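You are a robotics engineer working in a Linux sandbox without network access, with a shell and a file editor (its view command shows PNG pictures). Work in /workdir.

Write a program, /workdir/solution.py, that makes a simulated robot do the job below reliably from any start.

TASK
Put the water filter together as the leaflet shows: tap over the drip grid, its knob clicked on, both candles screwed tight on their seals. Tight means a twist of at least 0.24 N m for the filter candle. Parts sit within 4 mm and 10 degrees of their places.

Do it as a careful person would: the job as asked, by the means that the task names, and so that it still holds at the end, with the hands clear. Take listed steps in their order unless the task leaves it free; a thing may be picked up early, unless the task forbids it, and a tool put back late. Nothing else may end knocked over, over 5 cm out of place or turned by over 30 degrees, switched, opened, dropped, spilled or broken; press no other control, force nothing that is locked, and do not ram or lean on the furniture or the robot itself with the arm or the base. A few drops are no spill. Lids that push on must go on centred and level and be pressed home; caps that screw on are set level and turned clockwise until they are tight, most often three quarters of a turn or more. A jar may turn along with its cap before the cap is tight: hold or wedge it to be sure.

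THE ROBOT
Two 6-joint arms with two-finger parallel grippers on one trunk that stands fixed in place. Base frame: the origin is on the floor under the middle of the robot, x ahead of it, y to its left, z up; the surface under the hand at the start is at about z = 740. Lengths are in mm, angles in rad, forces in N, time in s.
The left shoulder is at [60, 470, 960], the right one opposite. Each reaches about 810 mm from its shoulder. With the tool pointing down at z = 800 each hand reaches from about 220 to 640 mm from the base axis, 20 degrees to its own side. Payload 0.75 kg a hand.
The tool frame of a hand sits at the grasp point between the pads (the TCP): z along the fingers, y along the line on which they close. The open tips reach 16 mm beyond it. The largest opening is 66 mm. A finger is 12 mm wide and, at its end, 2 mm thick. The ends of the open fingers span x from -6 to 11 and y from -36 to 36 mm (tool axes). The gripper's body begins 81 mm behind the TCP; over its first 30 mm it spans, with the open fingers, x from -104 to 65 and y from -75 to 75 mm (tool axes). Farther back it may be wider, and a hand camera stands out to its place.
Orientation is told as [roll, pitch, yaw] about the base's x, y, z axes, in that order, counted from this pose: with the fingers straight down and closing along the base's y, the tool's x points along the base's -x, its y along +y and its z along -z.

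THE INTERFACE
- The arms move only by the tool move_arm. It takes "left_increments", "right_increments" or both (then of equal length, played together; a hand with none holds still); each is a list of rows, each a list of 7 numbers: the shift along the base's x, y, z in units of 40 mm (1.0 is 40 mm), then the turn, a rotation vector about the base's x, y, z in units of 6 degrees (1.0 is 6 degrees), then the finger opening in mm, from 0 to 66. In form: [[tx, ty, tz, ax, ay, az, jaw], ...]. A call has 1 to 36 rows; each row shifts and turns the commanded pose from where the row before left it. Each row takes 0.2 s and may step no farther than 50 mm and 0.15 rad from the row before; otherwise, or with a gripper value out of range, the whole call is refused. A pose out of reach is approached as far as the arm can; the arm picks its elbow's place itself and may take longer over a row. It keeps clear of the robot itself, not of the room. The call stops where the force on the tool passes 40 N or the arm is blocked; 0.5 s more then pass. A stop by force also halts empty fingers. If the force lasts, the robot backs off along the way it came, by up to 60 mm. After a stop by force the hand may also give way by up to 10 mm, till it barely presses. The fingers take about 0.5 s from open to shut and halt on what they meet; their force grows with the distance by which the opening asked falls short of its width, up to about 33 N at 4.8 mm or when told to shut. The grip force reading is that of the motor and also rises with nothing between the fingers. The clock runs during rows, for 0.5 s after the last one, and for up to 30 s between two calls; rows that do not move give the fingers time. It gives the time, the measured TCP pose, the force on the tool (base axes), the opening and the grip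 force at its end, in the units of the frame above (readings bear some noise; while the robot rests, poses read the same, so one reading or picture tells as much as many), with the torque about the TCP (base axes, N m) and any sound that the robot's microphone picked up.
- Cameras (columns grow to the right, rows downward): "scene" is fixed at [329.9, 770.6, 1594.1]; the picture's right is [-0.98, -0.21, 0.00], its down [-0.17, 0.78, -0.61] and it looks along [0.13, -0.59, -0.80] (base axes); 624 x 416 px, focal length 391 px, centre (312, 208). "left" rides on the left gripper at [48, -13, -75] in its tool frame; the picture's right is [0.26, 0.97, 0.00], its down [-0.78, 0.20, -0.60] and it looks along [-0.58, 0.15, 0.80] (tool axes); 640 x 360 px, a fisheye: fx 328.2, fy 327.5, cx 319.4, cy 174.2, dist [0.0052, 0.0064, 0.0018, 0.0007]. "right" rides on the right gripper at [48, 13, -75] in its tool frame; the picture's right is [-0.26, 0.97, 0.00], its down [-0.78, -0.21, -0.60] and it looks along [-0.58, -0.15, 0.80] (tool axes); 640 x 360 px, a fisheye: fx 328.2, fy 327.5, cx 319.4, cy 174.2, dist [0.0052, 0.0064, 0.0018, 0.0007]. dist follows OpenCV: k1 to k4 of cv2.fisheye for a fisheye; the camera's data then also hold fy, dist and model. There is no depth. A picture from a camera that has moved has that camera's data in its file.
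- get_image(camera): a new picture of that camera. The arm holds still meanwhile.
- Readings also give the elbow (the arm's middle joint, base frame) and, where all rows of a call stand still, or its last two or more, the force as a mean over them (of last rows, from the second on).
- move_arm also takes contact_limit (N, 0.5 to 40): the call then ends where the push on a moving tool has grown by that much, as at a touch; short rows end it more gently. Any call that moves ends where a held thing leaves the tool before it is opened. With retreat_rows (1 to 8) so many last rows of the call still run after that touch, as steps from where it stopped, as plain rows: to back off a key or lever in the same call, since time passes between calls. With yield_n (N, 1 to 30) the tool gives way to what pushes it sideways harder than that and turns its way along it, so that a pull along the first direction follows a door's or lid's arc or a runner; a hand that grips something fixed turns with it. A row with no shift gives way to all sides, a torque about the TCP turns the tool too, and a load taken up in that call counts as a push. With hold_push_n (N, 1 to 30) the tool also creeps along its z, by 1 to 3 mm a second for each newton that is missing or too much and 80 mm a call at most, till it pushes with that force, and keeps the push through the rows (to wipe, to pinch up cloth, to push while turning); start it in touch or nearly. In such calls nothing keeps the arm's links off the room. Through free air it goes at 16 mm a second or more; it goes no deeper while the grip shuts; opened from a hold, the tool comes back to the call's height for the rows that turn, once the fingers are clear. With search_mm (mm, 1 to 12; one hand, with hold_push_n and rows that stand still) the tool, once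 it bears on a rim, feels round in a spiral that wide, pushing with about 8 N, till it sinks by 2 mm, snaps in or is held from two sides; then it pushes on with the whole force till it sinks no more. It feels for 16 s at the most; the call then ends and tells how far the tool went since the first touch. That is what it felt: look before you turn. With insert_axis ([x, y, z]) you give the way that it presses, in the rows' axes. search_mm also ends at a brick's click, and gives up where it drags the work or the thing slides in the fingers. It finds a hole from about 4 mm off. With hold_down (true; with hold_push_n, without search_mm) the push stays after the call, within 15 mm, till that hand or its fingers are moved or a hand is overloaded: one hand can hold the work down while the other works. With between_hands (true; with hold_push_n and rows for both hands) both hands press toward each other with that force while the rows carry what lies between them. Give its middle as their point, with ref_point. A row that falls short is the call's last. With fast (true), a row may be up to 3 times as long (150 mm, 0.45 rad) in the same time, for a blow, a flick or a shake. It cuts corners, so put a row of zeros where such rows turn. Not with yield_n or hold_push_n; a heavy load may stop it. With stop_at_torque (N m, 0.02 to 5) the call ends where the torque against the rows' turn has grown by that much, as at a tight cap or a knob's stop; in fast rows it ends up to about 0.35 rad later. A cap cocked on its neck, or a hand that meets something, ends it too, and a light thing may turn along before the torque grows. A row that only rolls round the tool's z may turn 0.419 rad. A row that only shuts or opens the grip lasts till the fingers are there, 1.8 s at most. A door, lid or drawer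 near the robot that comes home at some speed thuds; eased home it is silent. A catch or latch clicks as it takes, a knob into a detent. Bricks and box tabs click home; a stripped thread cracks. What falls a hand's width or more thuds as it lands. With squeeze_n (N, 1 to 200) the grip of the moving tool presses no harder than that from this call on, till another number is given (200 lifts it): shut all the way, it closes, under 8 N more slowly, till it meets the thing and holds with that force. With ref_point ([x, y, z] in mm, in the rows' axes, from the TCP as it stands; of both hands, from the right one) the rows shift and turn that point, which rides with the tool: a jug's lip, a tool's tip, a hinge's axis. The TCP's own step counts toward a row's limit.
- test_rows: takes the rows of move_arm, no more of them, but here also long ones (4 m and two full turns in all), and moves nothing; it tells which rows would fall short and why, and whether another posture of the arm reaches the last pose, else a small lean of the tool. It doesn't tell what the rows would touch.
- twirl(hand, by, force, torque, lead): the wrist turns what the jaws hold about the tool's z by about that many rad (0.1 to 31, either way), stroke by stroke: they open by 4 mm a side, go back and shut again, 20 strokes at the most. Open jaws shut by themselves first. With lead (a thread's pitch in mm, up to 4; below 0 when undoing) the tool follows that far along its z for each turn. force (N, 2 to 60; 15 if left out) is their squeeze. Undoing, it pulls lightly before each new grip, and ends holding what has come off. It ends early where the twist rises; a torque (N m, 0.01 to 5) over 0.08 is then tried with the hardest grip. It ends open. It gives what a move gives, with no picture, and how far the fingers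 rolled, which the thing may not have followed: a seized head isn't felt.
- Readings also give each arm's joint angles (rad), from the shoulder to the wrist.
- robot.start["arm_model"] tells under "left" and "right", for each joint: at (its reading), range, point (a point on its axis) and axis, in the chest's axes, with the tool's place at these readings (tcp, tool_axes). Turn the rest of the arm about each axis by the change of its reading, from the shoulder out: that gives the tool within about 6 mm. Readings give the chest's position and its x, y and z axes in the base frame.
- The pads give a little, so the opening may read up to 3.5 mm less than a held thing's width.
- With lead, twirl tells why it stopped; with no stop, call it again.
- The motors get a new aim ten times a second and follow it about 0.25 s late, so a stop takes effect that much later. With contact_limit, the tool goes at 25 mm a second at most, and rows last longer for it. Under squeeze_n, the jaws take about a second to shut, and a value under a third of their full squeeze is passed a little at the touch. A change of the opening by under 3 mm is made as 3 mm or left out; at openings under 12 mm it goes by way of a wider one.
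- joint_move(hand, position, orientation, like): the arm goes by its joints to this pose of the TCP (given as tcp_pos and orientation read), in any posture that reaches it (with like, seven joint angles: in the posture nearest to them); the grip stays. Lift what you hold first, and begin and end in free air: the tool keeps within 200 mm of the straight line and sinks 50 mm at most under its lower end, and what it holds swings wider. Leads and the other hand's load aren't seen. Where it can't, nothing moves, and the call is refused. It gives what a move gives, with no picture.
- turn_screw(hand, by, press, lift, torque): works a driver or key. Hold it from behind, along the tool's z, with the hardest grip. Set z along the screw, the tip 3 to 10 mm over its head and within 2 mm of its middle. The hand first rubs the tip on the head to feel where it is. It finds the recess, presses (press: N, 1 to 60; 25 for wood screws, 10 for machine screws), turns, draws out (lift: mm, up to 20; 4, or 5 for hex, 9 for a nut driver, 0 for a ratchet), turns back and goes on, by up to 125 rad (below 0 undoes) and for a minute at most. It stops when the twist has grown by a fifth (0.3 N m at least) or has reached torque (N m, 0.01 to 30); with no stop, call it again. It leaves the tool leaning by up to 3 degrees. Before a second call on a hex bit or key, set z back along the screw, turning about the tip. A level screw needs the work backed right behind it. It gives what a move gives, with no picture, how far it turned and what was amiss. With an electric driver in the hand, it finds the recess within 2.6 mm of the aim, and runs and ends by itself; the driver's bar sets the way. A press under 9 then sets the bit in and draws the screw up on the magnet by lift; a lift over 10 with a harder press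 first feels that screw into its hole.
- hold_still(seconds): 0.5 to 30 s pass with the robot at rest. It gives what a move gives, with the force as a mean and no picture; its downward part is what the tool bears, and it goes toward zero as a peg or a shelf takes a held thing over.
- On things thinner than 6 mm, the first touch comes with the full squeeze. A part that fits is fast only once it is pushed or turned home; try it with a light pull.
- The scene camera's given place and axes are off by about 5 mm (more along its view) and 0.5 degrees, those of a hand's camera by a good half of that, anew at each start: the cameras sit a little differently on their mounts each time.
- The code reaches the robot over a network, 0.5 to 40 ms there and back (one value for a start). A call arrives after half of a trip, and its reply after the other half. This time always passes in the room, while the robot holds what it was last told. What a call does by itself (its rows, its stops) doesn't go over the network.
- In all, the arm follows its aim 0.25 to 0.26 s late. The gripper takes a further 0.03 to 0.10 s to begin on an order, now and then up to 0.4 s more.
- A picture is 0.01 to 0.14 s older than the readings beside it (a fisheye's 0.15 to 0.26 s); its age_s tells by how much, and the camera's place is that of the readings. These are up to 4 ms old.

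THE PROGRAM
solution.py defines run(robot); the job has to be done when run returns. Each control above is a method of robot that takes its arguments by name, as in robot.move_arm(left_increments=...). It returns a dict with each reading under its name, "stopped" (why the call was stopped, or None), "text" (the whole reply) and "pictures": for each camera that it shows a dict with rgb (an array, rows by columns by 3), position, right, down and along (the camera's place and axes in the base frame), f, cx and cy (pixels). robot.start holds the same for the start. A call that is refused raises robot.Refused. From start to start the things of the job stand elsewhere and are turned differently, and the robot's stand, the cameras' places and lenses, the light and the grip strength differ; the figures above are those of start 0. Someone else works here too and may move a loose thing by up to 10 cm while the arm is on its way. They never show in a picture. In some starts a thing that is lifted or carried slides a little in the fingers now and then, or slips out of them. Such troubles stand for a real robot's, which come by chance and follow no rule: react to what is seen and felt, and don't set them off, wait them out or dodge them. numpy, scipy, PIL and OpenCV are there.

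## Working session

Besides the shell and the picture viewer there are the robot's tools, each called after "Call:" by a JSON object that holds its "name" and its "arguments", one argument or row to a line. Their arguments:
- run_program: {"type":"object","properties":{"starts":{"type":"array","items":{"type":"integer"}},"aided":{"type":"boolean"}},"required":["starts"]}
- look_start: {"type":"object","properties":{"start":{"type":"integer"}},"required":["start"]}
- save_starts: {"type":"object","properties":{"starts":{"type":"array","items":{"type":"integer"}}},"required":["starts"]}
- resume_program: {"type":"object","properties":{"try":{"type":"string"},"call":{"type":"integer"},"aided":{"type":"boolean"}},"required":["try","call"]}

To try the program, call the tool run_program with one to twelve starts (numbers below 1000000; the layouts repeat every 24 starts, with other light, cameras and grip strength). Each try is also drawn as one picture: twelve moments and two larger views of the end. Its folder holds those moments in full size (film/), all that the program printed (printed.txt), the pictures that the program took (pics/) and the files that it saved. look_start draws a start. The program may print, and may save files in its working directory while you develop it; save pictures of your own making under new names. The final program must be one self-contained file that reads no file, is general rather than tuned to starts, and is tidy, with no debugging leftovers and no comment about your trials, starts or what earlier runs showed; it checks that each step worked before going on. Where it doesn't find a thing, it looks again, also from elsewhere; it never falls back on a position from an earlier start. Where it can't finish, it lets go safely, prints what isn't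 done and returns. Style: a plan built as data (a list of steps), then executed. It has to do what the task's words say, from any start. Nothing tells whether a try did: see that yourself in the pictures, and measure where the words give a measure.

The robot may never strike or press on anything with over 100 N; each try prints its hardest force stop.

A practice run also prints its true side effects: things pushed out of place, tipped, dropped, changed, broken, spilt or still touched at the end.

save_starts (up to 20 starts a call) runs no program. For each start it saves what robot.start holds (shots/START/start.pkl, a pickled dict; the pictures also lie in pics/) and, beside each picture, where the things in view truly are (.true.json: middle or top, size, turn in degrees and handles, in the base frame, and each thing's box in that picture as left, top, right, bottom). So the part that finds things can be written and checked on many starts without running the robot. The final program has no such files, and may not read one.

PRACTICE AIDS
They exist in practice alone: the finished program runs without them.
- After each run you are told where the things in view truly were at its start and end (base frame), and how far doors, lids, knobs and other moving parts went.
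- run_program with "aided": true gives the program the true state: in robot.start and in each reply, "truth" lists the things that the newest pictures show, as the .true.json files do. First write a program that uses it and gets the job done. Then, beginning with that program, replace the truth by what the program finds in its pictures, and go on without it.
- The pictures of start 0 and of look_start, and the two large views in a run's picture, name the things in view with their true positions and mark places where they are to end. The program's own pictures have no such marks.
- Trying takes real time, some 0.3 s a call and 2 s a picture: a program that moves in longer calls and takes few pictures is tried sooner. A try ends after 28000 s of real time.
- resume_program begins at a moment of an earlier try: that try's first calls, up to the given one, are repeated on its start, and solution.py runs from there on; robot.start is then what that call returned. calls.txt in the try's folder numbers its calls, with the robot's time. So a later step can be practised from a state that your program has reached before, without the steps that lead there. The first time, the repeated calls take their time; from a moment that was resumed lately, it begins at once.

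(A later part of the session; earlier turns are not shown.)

```bash
cd /workdir; cat src/c_vision.py src/d_arm.py
```

```text
# ---------------------------------------------------------------- pictures

class View:
    """A picture with its lens and the pose of its camera (x right, y down, z along the view)."""

    def __init__(self, picture, camera=None):
        self.rgb = cv2.GaussianBlur(np.asarray(picture["rgb"], np.float32), (0, 0), 0.6)
        self.f = np.array([picture["f"], picture.get("fy", picture["f"])], float)
        self.centre = np.array([picture["cx"], picture["cy"]], float) - 0.5
        self.dist = np.array(picture["dist"], float) if picture.get("model") == "fisheye" else None
        axes = np.column_stack([picture["right"], picture["down"], picture["along"]])
        self.pose = Pose(picture["position"], Rotation.from_matrix(axes).as_matrix())
        self.free, self.camera = np.ones(self.rgb.shape[:2], np.uint8), camera

    def lens(self, q):
        """Pixels of points that are given in the camera's frame."""
        if self.dist is None:
            return q[..., :2] / np.maximum(q[..., 2:], 1.0) * self.f + self.centre
        r = np.hypot(q[..., 0], q[..., 1]) + 1e-9
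        t = np.arctan2(r, q[..., 2])
        k, u = self.dist, t * t
        bent = t * (1 + u * (k[0] + u * (k[1] + u * (k[2] + u * k[3]))))
        return q[..., :2] * (bent / r)[..., None] * self.f + self.centre

    def pixels(self, points):
        return self.lens(self.pose.into(points))

    def sample(self, image, uv, outside=None):
        """Values of an image at the pixels uv (rows by columns by 2)."""
        uv = np.clip(uv, -50, 5000).astype(np.float32)
        if outside is None:
            return cv2.remap(image, uv, None, cv2.INTER_LINEAR, borderMode=cv2.BORDER_REPLICATE)
        return cv2.remap(image, uv, None, cv2.INTER_NEAREST, borderMode=cv2.BORDER_CONSTANT, borderValue=outside)

    def open_at(self, uv):
        """Whether these pixels lie in the picture and clear of the robot."""
        return self.sample(self.free, uv[None], 0)[0] > 0 if len(uv) else np.zeros(0, bool)


def outline(shape, eye, pitch):
    """Creases and contours of a shape as seen from eye, about one sample for each pitch (rad) of the view.

    A row holds point, tangent, a direction across the edge, solid, profile corner, and the face seen on either side.
    """
    rows = []
    for k, solid in enumerate(shape):
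        if solid.look != "opaque":
            continue
        rz = np.array(solid.profile, float)[:, :2]
        run = np.diff(rz, axis=0)
        normal = unit(np.column_stack([-run[:, 1], run[:, 0]]))
        base = np.array([*solid.at, 0.0])
        e = eye - base
        far, side = np.hypot(e[0], e[1]), bearing(e)
        closed = np.allclose(rz[0], rz[-1])
        for i, (r, z) in enumerate(rz[:-1]):
            step = pitch * np.hypot(far, e[2] - z)
            if r > 0:
                a = np.linspace(0, 2 * np.pi, int(np.clip(2 * np.pi * r / step, 8, 160)), endpoint=False) + 0.1
                c, s = np.cos(a), np.sin(a)
                before, after = normal[i - 1] if i or closed else normal[i], normal[i]
                facing = np.array([n[0] * (far * np.cos(a - side) - r) + n[1] * (e[2] - z) > 0 for n in (before, after)])
                convex = before[0] * after[1] - before[1] * after[0] < 0
                keep = (facing[0] != facing[1]) & convex | facing.all(0) & bool(solid.profile[i][2])
                contour = facing[0] != facing[1]
                along = np.where(facing[1][:, None], -unit(run[i]), unit(run[i - 1]))
                inner = np.where(facing[1], after[1], before[1])
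                rows.append(np.column_stack([
                    base[0] + r * c, base[1] + r * s, z + 0 * c, -s, c, 0 * c,
                    along[:, 0] * c, along[:, 0] * s, along[:, 1],
                    k + 0 * c, i + 0 * c, inner, np.where(contour, np.nan, before[1])])[keep])
            n, length = normal[i], np.linalg.norm(run[i])
            cos = (r - n[1] / n[0] * (e[2] - z)) / max(far, 1e-6) if n[0] > 0.3 else 2
            if abs(cos) < 1 and length > 2.5:
                m = int(np.clip(length / step, 1, 16))
                t = np.tile((np.arange(m) + 0.5) / m, 2)
                a = side + np.repeat([-1, 1], m) * np.arccos(cos)
                c, s, d = np.cos(a), np.sin(a), run[i] / length
                rr = r + t * run[i, 0]
                rows.append(np.column_stack([
                    base[0] + rr * c, base[1] + rr * s, z + t * run[i, 1], d[0] * c, d[0] * s, d[1] + 0 * c,
                    n[0] * c, n[0] * s, n[1] + 0 * c, k + 0 * c, i + t, n[1] + 0 * c, np.nan * c]))
    return np.vstack(rows)


def cast(shape, eye, rays, beyond):
    """Where rays from eye first meet the shape after the given distances: distance, and colour there."""
    best, colour = np.full(len(rays), np.inf), np.zeros((len(rays), 3))
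    for solid in shape:
        rz = np.array(solid.profile, float)[:, :2]
        e = eye - np.array([*solid.at, 0.0])
        middle = np.array([0, 0, rz[:, 1].mean()]) - e
        ball = np.hypot(rz[:, 0], rz[:, 1] - rz[:, 1].mean()).max()
        near = np.flatnonzero(middle @ middle - (rays @ middle) ** 2 < ball * ball)
        if solid.look == "clear" or not len(near):
            continue
        d = rays[near]
        dd, ed, ee = (d[:, :2] ** 2).sum(1)[:, None], (d[:, :2] @ e[:2])[:, None], e[:2] @ e[:2]
        r0, z0, (dr, dz) = rz[:-1, 0], rz[:-1, 1], np.diff(rz, axis=0).T
        flat = np.abs(dz) < 1e-6
        slope = np.where(flat, 0, dr / np.where(flat, 1, dz))
        u, v = r0 + slope * (e[2] - z0), slope * d[:, 2:]
        a, b, c = dd - v * v + 1e-12, ed - u * v, ee - u * u
        root = np.sqrt(np.maximum(b * b - a * c, 0))
        for sign in (-1, 1):
            t = np.where(flat, (z0 - e[2]) / (d[:, 2:] + 1e-12), (-b + sign * root) / a)
            r = np.sqrt(np.maximum(ee + t * (2 * ed + t * dd), 0))
            s = np.where(flat, (r - r0) / (dr + 1e-12), (e[2] + t * d[:, 2:] - z0) / (dz + 1e-12))
            t = np.where((flat | (root > 0)) & (s >= 0) & (s <= 1) & (t > beyond[near, None]), t, np.inf).min(1)
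            nearer = near[t < best[near]]
            best[near] = np.minimum(best[near], t)
            colour[nearer] = solid.colour
    return best, colour


Edges = namedtuple("Edges", "points uv normal inside outside source")


def edges_of(view, bodies, index, pitch=0.013):
    """The visible edge samples of bodies[index], with the colours to expect on either side of them."""
    shape, pose = bodies[index]
    eye = view.pose.p
    o = outline(shape, pose.into(eye), pitch)
    o = o[view.open_at(view.pixels(pose.out(o[:, :3])))]
    points = pose.out(o[:, :3])
    depth = np.linalg.norm(points - eye, axis=1)
    rays = (points - eye) / depth[:, None]
    uv = view.pixels(points)
    tangent = unit(view.pixels(pose.out(o[:, :3] + 0.1 * o[:, 3:6])) - uv)
    normal = np.column_stack([-tangent[:, 1], tangent[:, 0]])
    normal *= np.where(((view.pixels(pose.out(o[:, :3] + 0.1 * o[:, 6:9])) - uv) * normal).sum(1) < 0, -1, 1)[:, None]
    seen, back, behind = np.ones(len(o), bool), np.full(len(o), np.inf), np.tile(np.array(WOOD, float), (len(o), 1))
    for other, place in bodies if len(o) else ():
        start, ways = place.into(eye), rays @ place.R
        if (np.linalg.norm(np.cross(ways, start - 50 * UP), axis=1) > 175).all():
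            continue
        seen &= cast(other, start, ways, 0 * depth)[0] > depth - 1.5
        t, colour = cast(other, start, ways, depth + 1.5)
        behind[t < back], back = colour[t < back], np.minimum(back, t)
    own = np.array([solid.colour for solid in shape], float)[o[:, 9].astype(int)]
    crease = np.isfinite(o[:, 12])
    inside = own * (0.7 + 0.3 * o[:, 11:12])
    outside = np.where(crease[:, None], own * (0.7 + 0.3 * np.nan_to_num(o[:, 12:13])), behind)
    return Edges(*(a[seen] for a in (o[:, :3], uv, normal, inside, outside, o[:, 9:11])))


def responses(view, e, span):
    """How well each place within span pixels across an edge sample looks like that edge, and the gradient there."""
    t = np.arange(-span - 2, span + 3)
    line = e.uv[:, None] + t[None, :, None] * e.normal[:, None]
    aside = e.normal[:, None, ::-1] * [-1.5, 1.5]
    p = sum(view.sample(view.rgb, line + k * aside) for k in (-1, 0, 1)) / 3
    gradient = np.linalg.norm(p[:, 3:-1] - p[:, 1:-3], axis=2)
    strength = (gradient / (p[:, 2:-2].mean(2) + 25)) ** 2
    log = np.log(p + 10)
    seen, want = log[:, 4:] - log[:, :-4], (np.log(e.outside + 10) - np.log(e.inside + 10))[:, None]
    light, want_light = seen.mean(2), want.mean(2)
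    hue, want_hue = seen - light[..., None], want - want_light[..., None]
    size = (want_hue ** 2).sum(2)
    agree = np.where(size > 0.02, np.clip((hue * want_hue).sum(2) / (0.25 * size + 1e-9), 0.02, 1),
                     np.exp(-(hue ** 2).sum(2) / 0.1))
    agree *= np.where((np.abs(want_light) > np.where(size > 0.02, 0.6, 0.15)) & (light * want_light < 0), 0.25, 1)
    free = view.sample(view.free, line[:, 2:-2], 0)
    return strength / (strength + 0.08 ** 2) * agree * free, gradient


def peaks(view, e, span, count=3):
    """The best candidates for each edge sample: offsets along its normal (pixels) and their strengths."""
    score, g = responses(view, e, span)
    a, b, c = g[:, :-2], g[:, 1:-1], g[:, 2:]
    score = np.where((b > a) & (b >= c), score[:, 1:-1], 0)
    offset = np.arange(1 - span, span) + np.clip(0.5 * (a - c) / (a - 2 * b + c - 1e-6), -0.5, 0.5)
    best = np.argsort(-score, axis=1)[:, :count]
    return np.take_along_axis(offset, best, 1), np.take_along_axis(score, best, 1)


def likeliest(offsets, strengths, shift, sigma):
    """For edge samples now shifted so far: the residual towards their candidates, and its weight (0 to 1)."""
    r = offsets - shift[..., None]
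    w = strengths * np.exp(-0.5 * (r / sigma) ** 2)
    total = w.sum(-1)
    return (w * r).sum(-1) / (total + 1e-9), total / (total + 0.15)


def twist_jacobian(view, q, normal):
    """How far points q (camera frame) move along their image normals for a shift and a turn in that frame."""
    uv = view.lens(q)
    g = np.column_stack([((view.lens(q + 0.01 * d) - uv) * normal).sum(1) / 0.01 for d in np.eye(3)])
    return np.hstack([g, np.cross(q, g)])


# ---------------------------------------------------------------- the hands in a picture

# Edges of one finger (ends, where to sample, which side is dark), and convex pieces of it; y counts from its pad.
FINGER_EDGES = [((8.41, -0.06, 16), (-1.31, -0.06, 16), np.linspace(0.25, 0.75, 4), 1),
                ((-1.31, -0.06, 16), (-20.93, 5.38, -38), np.linspace(0.06, 0.9, 24), 1),
                ((8.41, 2.29, 16), (19.27, 25.46, -38), np.linspace(0.06, 0.85, 24), -1)]
FINGER_HULLS = [
    [(8.4, 0, 16), (-1.3, 0, 16), (8.4, 2.3, 16), (-21, 5.4, -38), (19.3, 5.4, -38), (19.3, 25.5, -38)],
    [(-21, 5.4, -38), (19, 5.4, -38), (19, 25.5, -38), (-35, 9, -76), (18, 9, -76), (18, 33, -76)],
    [(15.5 + 10.5 * np.cos(a), y, -50 + 10.5 * np.sin(a)) for a in np.arange(12) * np.pi / 6 for y in (6, 31)]]
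PALM_HULLS = [[(x, y, z) for x in (-45, 65) for y in (-75, 75) for z in (-81, -135)],
              [(x, y, z) for x in (-115, -40) for y in (-35, 35) for z in (-75, -150)]]


def nominal_mount(side):
    along, right = np.array([-0.577, 0.153 * side, 0.802]), np.array([0.2565 * side, 0.9666, 0])
    axes = np.column_stack([right, np.cross(along, right), along])
    return Pose([48, -13 * side, -75], Rotation.from_matrix(axes).as_matrix())


def on_fingers(points, opening):
    """Points of one finger, on both fingers in the tool's frame."""
    return [(np.array(points, float) + [0, opening / 2, 0]) * [1, side, 1] for side in (-1, 1)]


def finger_hulls(opening):
    return [hull for piece in FINGER_HULLS for hull in on_fingers(piece, opening)]


def limb_hull(a, b, radius):
    u = unit(np.cross(b - a, [0.3, 0.9, 0.1]))
    v = np.cross(unit(b - a), u)
    return np.array([end + radius * (np.cos(t) * u + np.sin(t) * v) for end in (a, b) for t in np.arange(8) * np.pi / 4])


def blank_out(view, hulls, margin):
    """Marks the picture as not free wherever these convex bodies cover it."""
    mask = np.ones_like(view.free)
    for hull in hulls:
        corners = view.pose.into(hull)
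        if corners[:, 2].max() < 2:
            continue
        corners[:, 2] = np.maximum(corners[:, 2], 1.0)
        ring = corners[cv2.convexHull((corners[:, :2] / corners[:, 2:]).astype(np.float32), returnPoints=False)[:, 0]]
        dense = np.vstack([np.linspace(a, b, 8) for a, b in zip(unit(ring), unit(np.roll(ring, -1, 0)))]) * 1000
        cv2.fillPoly(mask, [np.round(np.clip(view.lens(dense), -9000, 9000)).astype(np.int32)], 0)
    view.free &= cv2.erode(mask, cv2.getStructuringElement(cv2.MORPH_ELLIPSE, (2 * margin + 1,) * 2))


def fit_mount(view, mount, opening):
    """The pose of a hand's camera in its tool frame, from the outlines of the dark fingers."""
    points, tangents = [], []
    for a, b, where, dark in FINGER_EDGES:
        for side, (p, q) in zip((-1, 1), on_fingers([a, b], opening)):
            points.append(p + where[:, None] * (q - p))
            tangents.append(np.tile(unit(q - p) * side * dark, (len(where), 1)))
    points, tangents, nominal = np.vstack(points), np.vstack(tangents), mount
    prior = np.diag(1 / np.array([2.5, 2.5, 2.5, 0.0035, 0.0035, 0.0035]) ** 2)
    for span in (22, 16, 8, 4, 3):
        uv = view.lens(mount.into(points))
        along = unit(view.lens(mount.into(points + 0.1 * tangents)) - uv)
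        normal = np.column_stack([-along[:, 1], along[:, 0]])
        line = uv[:, None] + np.arange(-span - 2, span + 3)[None, :, None] * normal[:, None]
        light = sum(view.sample(view.rgb, line + k * along[:, None]) for k in (-2, 0, 2)).mean(2) / 3
        rise = light[:, 2:] - light[:, :-2]
        i = rise[:, 1:-1].argmax(1) + 1
        a, b, c = (rise[np.arange(len(i)), i + k] for k in (-1, 0, 1))
        found = uv + normal * (i - span - 1 + np.clip(0.5 * (a - c) / (a - 2 * b + c - 1e-9), -1, 1))[:, None]
        clear = (b > 12) & view.open_at(uv + 8 * normal) & view.open_at(uv - 8 * normal)
        for k in range(6):
            q, scale = mount.into(points), max(0.3, span / 4 / (k + 1))
            r, J = ((view.lens(q) - found) * normal).sum(1), -twist_jacobian(view, q, normal)
            w, off = clear / (scale ** 2 + r * r), nominal.inv() @ mount
            d = -np.linalg.solve(J.T @ (J * w[:, None]) + prior, J.T @ (w * r) + prior @ np.r_[off.p, turn_of(off.R)])
            mount = mount @ Pose(d[:3], turn(d[3:]))
    return mount, float((clear & (np.abs(r) < 0.8)).mean())


# ---------------------------------------------------------------- the arms

SIDES = {"left": 1.0, "right": -1.0}
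UPPER, FORE, TOOL, BEND = 305.94, 300.0, 199.7, 0.1974
LOWEST = np.array([-2.9, -1.7, 0.42, -2.2, 0.3, -2.95])
HIGHEST = np.array([2.9, 1.19, 2.9, 2.2, 2.16, 2.95])
DOWN = np.diag([-1.0, 1.0, -1.0])
STIFFNESS = np.array([90.0, 140.0, 260.0, 40.0, 40.0, 13.0]) * 1000
FRICTION = np.array([3.0, 18.0, 9.0, 3.0, 3.5, 3.5]) / 1000
NOT_WORTH_MOVING = np.array([0.6, 1.2, 0.9, 1.8, 1.8, 2.5]) / 1000

Chain = namedtuple("Chain", "tool jacobian shoulder elbow wrist")


def shoulder_of(hand):
    return np.array([60.0, 470.0 * SIDES[hand], 960.0])


def chain(hand, q):
    s, shoulder = -SIDES[hand], shoulder_of(hand)
    waist = about_z(s * q[0])
    elbow = shoulder + UPPER * waist @ about_y(q[1] + BEND)[:, 2]
    fore = waist @ about_y(q[1] + q[2]) @ about_z(s * q[3])
    wrist = elbow + FORE * fore[:, 2]
    R = fore @ about_y(q[4]) @ about_z(s * q[5])
    p = wrist + TOOL * R[:, 2]
    axes = np.array([s * UP, waist[:, 1], waist[:, 1], s * fore[:, 2], fore[:, 1], s * R[:, 2]])
    levers = p - np.array([shoulder, shoulder, elbow, wrist, wrist, wrist])
    return Chain(Pose(p, R), np.vstack([np.cross(axes, levers).T, axes.T]), shoulder, elbow, wrist)


def wrist_from_shoulder(hand, tool):
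    return tool.p - TOOL * tool.R[:, 2] - shoulder_of(hand)


def joints_for(hand, tool):
    """Joint angles for a tool pose; where it is too far, those of the stretched arm."""
    s, w = -SIDES[hand], wrist_from_shoulder(hand, tool)
    bend = np.arccos(np.clip((w @ w - UPPER ** 2 - FORE ** 2) / (2 * UPPER * FORE), -1, 1))
    rise = np.arctan2(np.hypot(w[0], w[1]), w[2]) - np.arctan2(FORE * np.sin(bend), UPPER + FORE * np.cos(bend))
    M = (about_z(bearing(w)) @ about_y(rise + bend)).T @ tool.R
    return np.array([s * bearing(w), rise - BEND, bend + BEND, s * np.arctan2(M[1, 2], M[0, 2]),
                     np.arccos(np.clip(M[2, 2], -1, 1)), s * np.arctan2(M[2, 1], -M[2, 0])])


def within_range(q):
    return bool(((q > LOWEST) & (q < HIGHEST)).all())


def tool_axes(heading, lean=0.0):
    """Fingers down, then tipped by lean towards the heading; they close across that heading."""
    return about_z(heading) @ about_y(-lean) @ DOWN


def gravity_levers(q):
    return np.array([0, np.sin(q[1] + BEND), np.sin(q[1] + q[2]), 0, np.sin(q[1] + q[2] + q[4]), 0])


def sag(q):
    """How far each joint rests beyond its command under the arm's own weight."""
    g = gravity_levers(q)
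    return np.array([0, 0.017 * g[1] + 0.013 * g[2], 0.007 * g[2], 0, 0.003 * g[4], 0])


class Arm:
    """One arm in the terms of its own readings. It leads each joint's command by its sag and friction."""

    def __init__(self, robot, hand):
        self.robot, self.hand, self.partner = robot, hand, None
        self.q, self.sense, self.travelled = None, np.zeros(6), 0.0
        self.lead = np.array([-FRICTION, FRICTION])
        self.jaw, self.load, self.heard = 66.0, np.zeros(6), ""
        self.read(robot.start)
        self.guess_aim()

    def read(self, reply):
        get = lambda key: np.array(reply[f"{self.hand}_{key}"], float)
        self.width, self.force, self.torque = float(get("width")), get("wrist_force"), get("wrist_torque")
        self.heard += str(reply.get("heard") or "")
        self.reading = Pose(get("tcp_pos"), Rotation.from_euler("xyz", get("orientation")).as_matrix() @ DOWN)
        self.stand_at(self.reading, np.delete(get("joint angles"), 2))

    def stand_at(self, reading, q):
        c = chain(self.hand, q)
        scale = np.array([10, 10, 10, 1000, 1000, 1000])
        A = np.vstack([c.jacobian * scale[:, None], 700 * np.eye(6)])
        q = q + np.linalg.lstsq(A, np.r_[c.tool.to(reading) * scale, np.zeros(6)], rcond=None)[0]
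        if self.q is not None:
            self.sense = np.clip(self.sense + (q - self.q) / 0.002, -1, 1)
            self.travelled += np.abs(q - self.q).max()
        self.q = q

    def aim_for(self, q, sense=0, wrench=0):
        """The command that brings the joints to rest at q, moving in this sense and pushing with this wrench."""
        lead = self.lead.mean(0) + sense * (self.lead[1] - self.lead[0]) / 2
        give = chain(self.hand, q).jacobian.T @ (self.load + wrench) / STIFFNESS
        return chain(self.hand, q - sag(q) + lead + give).tool

    def guess_aim(self):
        self.aim, self.aim_known = self.aim_for(self.q), False

    def reset(self, q):
        """Goes to these joint angles by a move that sets the command outright."""
        self.lead = np.array([-FRICTION, FRICTION])
        aim = self.aim_for(q)
        angles = Rotation.from_matrix(aim.R @ DOWN).as_euler("xyz")
        self.read(self.robot.joint_move(hand=self.hand, position=aim.p.tolist(), orientation=angles.tolist(),
                                        like=np.insert(q, 2, 0).tolist()))
        self.aim, self.aim_known = aim, True

    def play(self, rows, **options):
        """Runs rows; tells why they were stopped, if they were. A stop changes the commands of both arms."""
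        for i in range(0, len(rows), 36):
            reply = self.robot.move_arm(**{f"{self.hand}_increments": rows[i:i + 36]}, **options)
            self.read(reply)
            if reply["stopped"]:
                self.partner.read(reply)
                self.partner.guess_aim()
            if reply["stopped"] or any("out of reach" in key for key in reply):
                self.guess_aim()
                break
        return reply["stopped"] or ""

    def send(self, aims, jaws=None, **options):
        rows = []
        for aim, self.jaw in zip(aims, jaws or [self.jaw] * len(aims)):
            d = self.aim.to(aim)
            n = int(max(np.linalg.norm(d[:3]) / 49, np.linalg.norm(d[3:]) / 0.148)) + 1
            rows += [np.r_[d[:3] / n / 40, np.degrees(d[3:]) / n / 6, self.jaw].tolist()] * n
            self.aim = aim
        return self.play(rows, **options)

    def follow(self, path, wrench=None, learn=0.0):
        """Runs through these joint angles, a row for each; with a wrench the tool then keeps pushing with it."""
        at, sense, aims, aim = self.q.copy(), np.zeros(6), [], self.aim_for
        for q in path:
            moving = np.abs(q - at) > NOT_WORTH_MOVING
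            sense, at = np.where(moving, np.sign(q - at), sense), np.where(moving, q, at)
            aims += [aim(at, sense)] if aims else [aim(self.q, 0.7 * sense), aim(at, sense)]
        if wrench is None:
            aims += [aims[-1], aim(at)]
        else:
            aims += [aim(at, sense, share * np.array(wrench)) for share in (0.25, 0.5, 0.75, 1, 1)]
        stopped = self.send(aims)
        if not stopped:
            miss = np.clip(at - self.q, -0.012, 0.012) * learn * np.abs(sense)
            self.lead += miss * np.where(sense == np.array([[-1], [1]]), 1.0, 0.6)
        return stopped

    def roll(self, angle):
        """Turns the tool about its own axis, by the last joint alone; after a long turn it waits for the wrist."""
        n = int(abs(angle) / 0.41) + 1
        row = np.r_[0, 0, 0, self.aim.R[:, 2] * np.degrees(angle) / n / 6, self.jaw].tolist()
        self.aim = self.aim @ Pose(R=about_z(angle))
        return self.play([row] * n + [[0.0] * 6 + [self.jaw]] * (2 if n > 4 else 0))

    def grip(self, opening, **options):
        self.jaw = float(opening)
        return self.send([self.aim] * 4, **options)

    def relax(self, opening):
        """Takes the strain off the joints, then opens the fingers."""
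        return self.send([self.aim_for(self.q)] * 6, jaws=[self.jaw] * 2 + [opening] * 4)
```

```bash
cd /workdir; cat src/e_world.py; cat dev/x3.py dev/harness.py dev/ov.py
```

```text
# ---------------------------------------------------------------- what is believed about arms, cameras and parts

def carried(lever):
    """Maps the shift and turn of a frame to those of a point that rides on it at this lever."""
    M = np.eye(6)
    M[:3, 3:] = np.cross(np.eye(3), lever).T
    return M


def twice(R):
    return np.kron(np.eye(2), R)


def spread(sideways, upward, tilt, spin):
    return np.diag(np.array([sideways, sideways, upward, tilt, tilt, spin], float) ** 2)


class Belief:
    """Named poses and vectors with the joint covariance of their errors: an extended Kalman filter."""

    def __init__(self):
        self.value, self.index, self.cov = {}, {}, np.zeros((0, 0))

    def rows(self, name):
        return np.eye(len(self.cov))[self.index[name]]

    def set(self, name, value, noise, source=None):
        """Gives an entry a new value, whose error is the noise plus source times the errors so far."""
        if name not in self.index:
            self.index[name] = slice(len(self.cov), len(self.cov) + len(noise))
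            self.cov = np.pad(self.cov, (0, len(noise)))
        F = np.eye(len(self.cov))
        F[self.index[name]] = 0 if source is None else np.pad(source, ((0, 0), (0, len(F) - source.shape[1])))
        self.cov = F @ self.cov @ F.T
        self.cov[self.index[name], self.index[name]] += noise
        self.value[name] = value

    def shifted(self, dx):
        steps = {name: dx[i] for name, i in self.index.items()}
        return {name: v.moved(steps[name][:3], steps[name][3:]) if isinstance(v, Pose) else v + steps[name]
                for name, v in self.value.items()}

    def gain(self, G, information):
        return np.linalg.solve(np.eye(len(G)) + G @ self.cov @ G.T @ information, G @ self.cov).T

    def update(self, G, information, pull):
        """Takes in a measurement of G times the errors, given as information matrix and information vector."""
        K = self.gain(G, information)
        self.value = self.shifted(K @ pull)
        self.cov = self.cov - K @ information @ G @ self.cov
        self.cov = (self.cov + self.cov.T) / 2

    def observe(self, G, residual, sigma):
        information = np.diag(np.broadcast_to(1 / np.square(sigma), len(G)))
        self.update(G, information, information @ residual)


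Term = namedtuple("Term", "edges A G offsets strengths contrast aside")
# samples: how much of a part's edges is in view. match: the share of them that is found. aside: how many of those
# belong to its tray, tap or studs, which alone tell the way it faces.
Sighting = namedtuple("Sighting", "samples match aside")
UNSEEN = Sighting(0, 0.0, 0)
PLAY = 0.0013
MODEL_ERROR = spread(0.2, 0.4, 0.003, 0.004)


def edge_term(view, bodies, index, G, cov, span=None):
    """The edges of bodies[index] as equations in its pose before the camera, whose error is G times that of cov."""
    e, (shape, pose) = edges_of(view, bodies, index), bodies[index]
    if len(e.uv) < 6:
        return None
    points = pose.out(e.points)
    g = twist_jacobian(view, view.pose.into(points), e.normal)[:, :3] @ view.pose.R.T
    A = np.hstack([g, np.cross(points - pose.p, g)])
    if span is None:
        span = int(np.clip(3 * np.sqrt(((A @ (G @ cov @ G.T)) * A).sum(1).max()) + 3, 4, 45))
    contrast = np.minimum(np.linalg.norm(np.log((e.outside + 10) / (e.inside + 10)), axis=1) / 0.6, 1) ** 2
    aside = np.array([any(solid.at) for solid in shape])[e.source[:, 0].astype(int)]
    return Term(e, A, G, *peaks(view, e, span, 3 + span // 12), contrast, aside)


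def edge_equations(term, shift, sigma):
    """Information and pull of a part's edges on its pose before the camera, shifted so far; and how it is seen."""
    r, w = likeliest(term.offsets, term.strengths, term.A @ shift, sigma)
    match = (w * term.contrast).sum() / (term.contrast.sum() + 1e-9)
    if w[term.aside].sum() < max(6, 0.3 * term.aside.sum()):
        w = w * ~term.aside
    weighted = term.A.T * w / (3 * sigma ** 2)
    soften = np.linalg.inv(np.eye(6) + weighted @ term.A @ MODEL_ERROR)
    return (soften @ weighted @ term.A, soften @ weighted @ (r + term.A @ shift),
            Sighting(term.contrast.sum(), match, w[term.aside].sum()))


def best_shift(term, cov):
    """The pose error that fits a part's edges best, sought from many starts within what its covariance allows."""
    values, vectors = np.linalg.eigh(cov)
    root = vectors * np.sqrt(np.maximum(values, 0))
    B = term.A @ root
    blur = np.linalg.norm(B, axis=1)
    u = np.random.default_rng(0).normal(size=(48 if blur.max() > 2 else 6, 6)) * 1.3
    u[0] = 0
    for sigma in np.repeat(np.geomspace(np.maximum(0.8, 0.4 * blur), 0.8, 4), 3, axis=0):
        r, w = likeliest(term.offsets, term.strengths, u @ B.T, sigma[:, None])
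        weighted = B.T * w[:, None] / sigma ** 2
        u = u + np.linalg.solve(weighted @ B + np.eye(6), weighted @ r[..., None] - u[..., None])[..., 0]
    return root @ u[((w * (0.2 + term.contrast)).sum(1) - 0.5 * (u * u).sum(1)).argmax()]


class World(Belief):
    """The true places of the tools, the cameras and the parts, as far as readings and pictures tell them."""

    def __init__(self, robot, arms):
        super().__init__()
        self.robot, self.arms = robot, arms
        self.holder, self.stated_mount = {}, {}
        self.set("scene", View(robot.start["pictures"]["scene"]).pose, spread(5, 7, 0.009, 0.009))
        for hand, arm in arms.items():
            offsets, flex = [0.015, 0.01, 0.01, 0.045, 0.035, 0.045], [0.004] * 6
            backlash = -np.array([0.4, 1.2, 1.5, 0.8, 1.3, 0.6]) / 1000
            self.set((hand, "joints"), np.r_[np.zeros(12), backlash], np.diag(np.r_[offsets, flex, [0.0007] * 6] ** 2))
            self.set((hand, "play"), np.zeros(6), PLAY ** 2 * np.eye(6))
            self.set((hand, "shift"), np.zeros(3), np.diag([64.0, 64.0, 16.0]))
            self.set((hand, "mount"), nominal_mount(SIDES[hand]), spread(2.5, 2.5, 0.0035, 0.0035))
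            self.observe(self.frame(hand)[1][:3], np.zeros(3), 4.0)
            self.stated_mount[hand] = arm.reading.inv() @ View(robot.start["pictures"][hand]).pose

    # ---- frames

    def joint_error(self, hand, q, sense):
        features = np.hstack([np.eye(6), np.diag(gravity_levers(q)), np.diag(sense)])
        return features @ self.value[hand, "joints"] + self.value[hand, "play"], features

    def links(self, hand, q):
        """The true chain of an arm at the readings q."""
        c = chain(hand, q + self.joint_error(hand, q, self.arms[hand].sense)[0])
        return c._replace(tool=c.tool.moved(self.value[hand, "shift"]))

    def readings_for(self, hand, tool):
        """The joint readings at which the tool truly has this pose."""
        q, arm = joints_for(hand, tool.moved(-self.value[hand, "shift"])), self.arms[hand]
        way = q - self.joint_error(hand, q, arm.sense)[0] - arm.q
        return q - self.joint_error(hand, q, np.where(np.abs(way) > 0.004, np.sign(way), arm.sense))[0]

    def frame(self, name):
        """The pose of a tool, camera or part in the room, and how it depends on the errors."""
        if name in SIDES:
            arm = self.arms[name]
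            c, features = self.links(name, arm.q), self.joint_error(name, arm.q, arm.sense)[1]
            G = c.jacobian @ (features @ self.rows((name, "joints")) + self.rows((name, "play")))
            G[:3] += self.rows((name, "shift"))
            return c.tool, G
        hand = name[0] if isinstance(name, tuple) else self.holder.get(name)
        if hand is None:
            return self.value[name], self.rows(name)
        tool, G = self.frame(hand)
        return tool @ self.value[name], carried(tool.R @ self.value[name].p) @ G + twice(tool.R) @ self.rows(name)

    def pose(self, name):
        if name in SIDES:
            return self.links(name, self.arms[name].q).tool
        return self.pose(self.holder[name]) @ self.value[name] if self.holder.get(name) else self.value[name]

    @property
    def parts(self):
        return list(self.holder)

    def held_by(self, hand):
        return next((part for part, holder in self.holder.items() if holder == hand), None)

    # ---- changes

    def put(self, part, pose, noise, on=None):
        """The part now stands at this pose; on names the part or tool from which its place and tilt were reckoned."""
        source = None
        if on is not None:
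            base, G = self.frame(on)
            source = np.diag([1, 1, 1, 1, 1, 0]) @ carried(pose.p - base.p) @ G
        self.holder[part] = None
        self.set(part, pose, noise, source)

    def put_down(self, part, pose, doubt, floor=0.0):
        """The part now stands level below this pose, on the table or on a floor so far above it."""
        unevenness = 2.0 if floor else 0.2
        self.put(part, Pose([*pose.p[:2], TABLE + floor], about_z(pose.yaw)),
                 spread(doubt, unevenness, unevenness ** 2 / 100, doubt / 70))

    def forget(self, parts):
        self.holder = {part: hand for part, hand in self.holder.items() if part not in parts}

    def hold(self, part, hand, pose_in_tool):
        self.holder[part] = hand
        self.set(part, pose_in_tool, np.zeros((6, 6)))

    def loosen(self, name, noise):
        """Adds doubt to a pose; a held part turns about the point between the pads."""
        M = carried(self.value[name].p) if self.holder.get(name) else np.eye(6)
        self.cov[self.index[name], self.index[name]] += M @ noise @ M.T

    def loosen_together(self, parts, noise):
        """Adds a doubt that these parts share, as if they turned about the first of them."""
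        S = np.zeros((len(self.cov), 6))
        for part in parts:
            S[self.index[part]] = carried(self.value[part].p - self.value[parts[0]].p)
        self.cov += S @ noise @ S.T

    def age_play(self):
        for hand, arm in self.arms.items():
            kept, arm.travelled = np.exp(-arm.travelled / 0.25), 0.0
            self.set((hand, "play"), kept * self.value[hand, "play"], (1 - kept ** 2) * PLAY ** 2 * np.eye(6),
                     kept * self.rows((hand, "play")))

    # ---- pictures

    def take(self, camera):
        """A new picture; that of a hand's camera also tells where its arm has come to rest."""
        picture = self.robot.get_image(camera=camera)["pictures"][camera]
        view = View(picture, (camera, "mount") if camera in SIDES else camera)
        if camera in SIDES:
            self.arms[camera].stand_at(view.pose @ self.stated_mount[camera].inv(), self.arms[camera].q)
        self.age_play()
        return view

    def hide_robot(self, view):
        view.pose, view.free = self.frame(view.camera)[0], np.ones_like(view.free)
        for hand, arm in self.arms.items():
            c, hulls = self.links(hand, arm.q), finger_hulls(arm.width)
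            own = view.camera == (hand, "mount")
            hulls = [c.tool.out(hull) for hull in (hulls if own else hulls + PALM_HULLS)]
            limbs = [(c.shoulder, c.elbow, 70), (c.elbow, c.wrist, 45), (c.wrist, c.tool.out([0, 0, -110]), 45)]
            blank_out(view, hulls + ([] if own else [limb_hull(*limb) for limb in limbs]), 4)

    def term(self, view, part, span=None):
        view.pose, camera_errors = self.frame(view.camera)
        pose, G = self.frame(part)
        bodies = [(SHAPES[kind_of(p)], self.pose(p)) for p in self.parts]
        return edge_term(view, bodies, self.parts.index(part), G - carried(pose.p - view.pose.p) @ camera_errors, self.cov, span)

    def swing_camera(self, view):
        """Finds the turn of a hand's camera at which all parts together fit best, while it is still far off."""
        terms = [(t.edges, self.pose(p)) for p in self.parts if (t := self.term(view, p, 4))]
        if not terms:
            return
        score = cv2.dilate(np.vstack([responses(view, e, 45)[0] for e, _ in terms]), np.ones((1, 3)))
        J = np.vstack([twist_jacobian(view, view.pose.into(p.out(e.points)), e.normal)[:, 3:] for e, p in terms])
        score, J = score[::1 + len(J) // 500], J[::1 + len(J) // 500]
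        fine, coarse = np.arange(-0.1, 0.101, 0.005), np.arange(-0.075, 0.076, 0.015)
        turns = np.stack(np.meshgrid(fine, fine, coarse), -1).reshape(-1, 3)
        totals = [score[np.arange(len(J)), np.clip(np.round(w @ J.T).astype(int) + 45, 0, 90)].sum(1)
                  for w in np.array_split(turns, 8)]
        best, G = -view.pose.R @ turns[np.concatenate(totals).argmax()], self.frame(view.camera)[1]
        self.observe(G, np.r_[0, 0, 0, best], np.array([6, 6, 6, 0.012, 0.012, 0.012]))

    def fit(self, view):
        """Corrects the belief by a picture, and tells how well each part was seen where it is now believed to be."""
        self.hide_robot(view)
        prior_value, prior_cov = dict(self.value), self.cov
        G = self.frame(view.camera)[1][3:]
        if view.camera != "scene" and np.trace(G @ self.cov @ G.T) > 0.02 ** 2:
            self.swing_camera(view)
        worth = {p: t.contrast.sum() for p in self.parts if (t := self.term(view, p, 4))}
        seen, trusted = {}, []
        for part in sorted(worth, key=worth.get, reverse=True):
            term = self.term(view, part)
            if term:
                information, pull, seen[part] = edge_equations(term, best_shift(term, term.G @ self.cov @ term.G.T), 0.8)
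                if seen[part].match > 0.3:
                    self.update(term.G, information, pull)
                    trusted.append(part)
        for sigma in (1.2, 0.7):
            terms = {p: t for p in trusted if (t := self.term(view, p, 4))}
            dx = np.zeros(len(self.cov))
            for name, v in prior_value.items():
                dx[self.index[name]] = v.to(self.value[name]) if isinstance(v, Pose) else self.value[name] - v
            self.value, self.cov = dict(prior_value), prior_cov
            if not terms:
                break
            G, shifts = np.vstack([t.G for t in terms.values()]), np.zeros((len(terms), 6))
            for _ in range(4):
                equations = [edge_equations(t, shift, sigma) for t, shift in zip(terms.values(), shifts)]
                information = block_diag(*[e[0] for e in equations])
                pull = np.concatenate([e[1] for e in equations]) + information @ G @ dx
                shifts = (G @ (self.gain(G, information) @ pull - dx)).reshape(-1, 6)
            self.update(G, information, pull)
            seen.update({p: e[2] for p, e in zip(terms, equations)})
        view.pose = self.frame(view.camera)[0]
        return seen

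    def measure_mount(self, hand, view):
        """Finds how a hand's camera sits, from its picture of the fingers; tells whether they were clear enough."""
        mount, fit = fit_mount(view, nominal_mount(SIDES[hand]), self.arms[hand].width)
        if fit > 0.7:
            self.observe(self.rows((hand, "mount")), self.value[hand, "mount"].to(mount),
                         np.array([0.3, 0.3, 0.5, 0.0025, 0.0025, 0.0025]))
        return fit > 0.7
traced(Job,'pick','insert','lower','leave','drag','set_down','take_rim','twist','tighten','empty_hands','stand_down','rummage','study','found_in_seat')
_seek=Job.seek
def seek(s,parts,charts=()):
    if parts: log('SEEK',parts); tr_dump(*[kind_of(p) for p in parts])
    return _seek(s,parts,charts)
Job.seek=seek
_fault=Job.fault
def fault(s,part):
    f=_fault(s,part); P=s.world.pose(part)
    if f<8: log('FAULT',part,'%.2f'%f,np.round(s.misfit(part),1),'tilt %.3f'%P.tilt,'yaw %.1f'%np.degrees(wrap(P.yaw-s.world.pose('stand').yaw))); tr_dump(kind_of(part),kind_of(SEATS[part].on))
    return f
Job.fault=fault
_lower=Job.lower
def lower(s,part,facing):
    log('offered',np.round(s.misfit(part),1)); _lower(s,part,facing); log('lowered',np.round(s.misfit(part),1))
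Job.lower=lower
_roll=Arm.roll
def roll(s,a):
    r=_roll(s,a); log('  roll %.2f q6 %.3f lag %.0f T'%(a,s.q[5],1000*(joints_for(s.hand,s.aim)[5]-s.q[5])),s.torque,s.reading.p,s.width,r); return r
Arm.roll=roll
_print=print
def print(*a): log('PRINT',*a); _print(*a)
def go(s,first=0,last=99):
    try:
        for k,step in list(enumerate(PLAN))[first:last]:
            log('STEP',k,step.text,'clock',Rec.last['clock'] if Rec.n and hasattr(Rec,'last') and 'clock' in Rec.last else '')
            if s.carry_out(step): s.stand_down(); print('Not done from',step.text); break
            save_state(s,f'before step {k+1}')
            if k==0: log('table',s.room.table)
        s.world.take('scene'); tr_dump(*SHAPES)
    except Exception: log(traceback.format_exc()); _print('CRASH')


# ======== dev harness
import pickle, time, os, traceback
exec(open('/workdir/dev/util.py').read())
LOG=open('dev.txt','w'); T0=time.time(); LOG.write(time.ctime()+' cpus %d\n'%os.cpu_count())
def log(*a):
    LOG.write(f'{time.time()-T0:4.0f} #{Rec.n} '+' '.join(str(x) for x in a)+'\n'); LOG.flush()
class Rec:
    n=0; truth=None
    def __init__(s,r): s.r=r; s.start=r.start; s.Refused=r.Refused; s.calls=[]; Rec.truth=r.start.get('truth'); Rec.pic=r.start.get('pictures',{}).get('scene')
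    def __getattr__(s,name):
        def f(**k):
            o=getattr(s.r,name)(**k); Rec.n+=1; Rec.last=o
            if name=='get_image': Rec.truth=o.get('truth'); Rec.pic=o['pictures'][k['camera']]
            s.calls.append((name,k,{a:b for a,b in o.items() if a not in('pictures','truth')}))
            extra=[l for l in o.get('text','').split('\n') if not l.startswith(('stops so far','left_','right_','clock','chest','left joints','right joints')) and l.strip()] if name!='get_image' else []
            if extra: log('   TEXT',name,' | '.join(extra)[:400])
            return o
        return f
NF=[0]
_fit=World.fit
def fit(self,view,parts=None):
    NF[0]+=1; before={p:self.pose(p) for p in self.parts}; c0=self.frame(view.camera)[0]; v0=dict(self.value)
    snap=dict(value=dict(self.value),index=dict(self.index),cov=self.cov.astype(np.float64),holder=dict(self.holder),arms={h:(a.q,a.sense,a.width) for h,a in self.arms.items()},pic=Rec.pic,camera=view.camera,parts=parts,truth=Rec.truth)
    enc=lambda v:('P',v.p,v.R) if isinstance(v,Pose) else v
    snap['value']={k:enc(v) for k,v in snap['value'].items()}
    os.makedirs('snap',exist_ok=True); pickle.dump(snap,open(f'snap/{NF[0]}.pkl','wb'))
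    seen=_fit(self,view); d=c0.to(view.pose); tr=truth_things(Rec.truth or []); out=[]
    for p,x in seen.items():
        P=self.pose(p); e=''; c=[t for k,t in tr if k==kind_of(p)]
        if c:
            t=min(c,key=lambda t:np.linalg.norm(t.p-P.p)); h=HEIGHT[kind_of(p)]/2; ee=P.out([0,0,h])-t.out([0,0,h]); e=' e%.1f,%.1f,%.1f'%tuple(ee)
            if p in('stand','tap tank'): e+=' y%.1f'%np.degrees(wrap(P.yaw-t.yaw))
            if t.true_tilt or P.tilt>0.015: e+=' t%.1f/%d'%(np.degrees(P.tilt),t.true_tilt)
        mv=np.linalg.norm(v0[p].p-self.value[p].p)
        if self.holder[p] or mv>0.4 or (x.match<0.4 and x.samples>15) or P.p[2]>745 or p=='stand': out.append(f"{p}{'*' if self.holder[p] else ''}:{x.samples:.0f}/{x.match:.2f}{f'/a{x.aside:.0f}' if x.aside else ''} m{mv:.1f}{e}")
    log(f'  look{NF[0]}',view.camera[0],np.round(d[:3],1),np.round(d[3:]*1e3),'; '.join(out))
    return seen
World.fit=fit
_follow=Arm.follow
def follow(self,path,wrench=None,learn=0):
    r=_follow(self,path,wrench,learn); a=chain(self.hand,path[-1]).tool; d=a.to(chain(self.hand,self.q).tool)
    log('  mv',self.hand[0],len(path),np.round(a.p).astype(int),'err',np.round(d[:3],1),np.round((self.q-path[-1])*1e3).astype(int),'F',np.round(self.force).astype(int),'w',self.width,'push' if wrench is not None else '',r[:70])
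    return r
Arm.follow=follow
def traced(cls,*names):
    for n in names:
        def w(f,n=n):
            def g(self,*a,**k):
                log(n.upper(),*[(np.round(x.p).astype(int) if isinstance(x,Pose) else x) for x in a]); return f(self,*a,**k)
            return g
        if hasattr(cls,n): setattr(cls,n,w(getattr(cls,n)))
def seed_truth(W,truth):
    T={}
    for k,p in truth_things(truth):
        n=k if k not in('seal','candle') else k+(' 2' if k+' 1' in T else ' 1'); T[n]=p; W.put_down(n,p,1.0)
def enc(v):
    if isinstance(v,Pose): return {'__P':(v.p,v.R)}
    if isinstance(v,dict): return {k:enc(x) for k,x in v.items()}
    if isinstance(v,list): return [enc(x) for x in v]
    return v
def dec(v):
    if isinstance(v,dict): return Pose(*v['__P']) if '__P' in v else {k:dec(x) for k,x in v.items()}
    if isinstance(v,list): return [dec(x) for x in v]
    return v
SKIP=('first_sight','robot','arms','world','space','room','partner')
def save_state(s,tag=''):
    os.makedirs('state',exist_ok=True); f=lambda o:enc({k:v for k,v in o.__dict__.items() if k not in SKIP})
    pickle.dump(dict(job=f(s),world=f(s.world),arms={h:f(a) for h,a in s.arms.items()},nf=NF[0],room={k:(tuple(v) if k=='table' else v) for k,v in f(s.room).items()}),open(f'state/{Rec.n}.pkl','wb')); log('=== STATE',Rec.n,tag)
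def load_state(cls,r,run,call):
    d=pickle.load(open(f'/workdir/runs/{run}/state/{call}.pkl','rb')); s=cls.__new__(cls); s.__dict__.update(dec(d['job'])); s.robot=r; s.arms={}
    for h,a in d['arms'].items(): A=Arm.__new__(Arm); A.__dict__.update(dec(a)); A.robot=r; s.arms[h]=A
    for h,A in s.arms.items(): A.partner=s.arms[other_than(h)]; A.__dict__.setdefault('aim_known',True)
    W=World.__new__(World); W.__dict__.update(dec(d['world'])); W.robot=r; W.arms=s.arms; s.world=W; s.space=Space(W); s.room=Room(W,s.space); s.room.__dict__.update(dec(d['room'])); s.room.table=Table(*s.room.table); Rec.n=call; NF[0]=d['nf']
    return s
def tr_dump(*kinds):
    for t in Rec.truth or []:
        if NAMES.get(t['name']) in kinds: log('   TRUE',t['name'],t['centre'],t['yaw'],t['tilt'],t['foot_top_z'])

_search=search
def search(charts,wanted,known,allowed):
    t=time.time(); F=_search(charts,wanted,known,allowed); log('SEARCH',round(allowed.floor),len(charts),f'{time.time()-t:.0f}s',wanted if len(wanted)<5 else '','; '.join(f'{f.kind} {f.score:.2f} {f.pose.p[:2].round()} {f.pose.yaw:.2f}' for f in F)); return F
# ov.py run n [n...]: overlay of the belief after fitting on snapshot n
exec(open('/workdir/dev/common.py').read())
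class A: pass
def world_of(run,n):
    d=pickle.load(open(f'/workdir/runs/{run}/snap/{n}.pkl','rb')); W=World.__new__(World)
    W.value={k:(Pose(v[1],v[2]) if isinstance(v,tuple) else v) for k,v in d['value'].items()}; W.index=d['index']; W.cov=d['cov']; W.holder=d['holder']; W.arms={}
    for h,(q,s,w) in d['arms'].items(): a=A(); a.q,a.sense,a.width,a.hand,a.travelled=q,s,w,h,0; W.arms[h]=a
    v=View(d['pic']); v.camera=d['camera']; return W,v,d
if __name__=='__main__':
    ims=[]
    for n in sys.argv[2:]:
        raw=n.endswith('r'); n=n.rstrip('r')
        W,v,d=world_of(sys.argv[1],n); seen=W.fit(v)
        print(n,{p:(round(s.samples),round(s.match,2)) for p,s in seen.items()})
        im=overlay(v,[] if raw else [(SHAPES[kind_of(p)],W.pose(p)) for p in W.parts],s=1.5,gain=1.4); im=cv2.resize(im,(960,540)); cv2.putText(im,n,(5,20),0,0.7,(0,255,255),2); ims.append(im)
    if len(ims)%2 and len(ims)>1: ims.append(0*ims[0])
    cv2.imwrite('/tmp/ov.png',ims[0] if len(ims)==1 else np.vstack([np.hstack(ims[i:i+2]) for i in range(0,len(ims),2)]))
```

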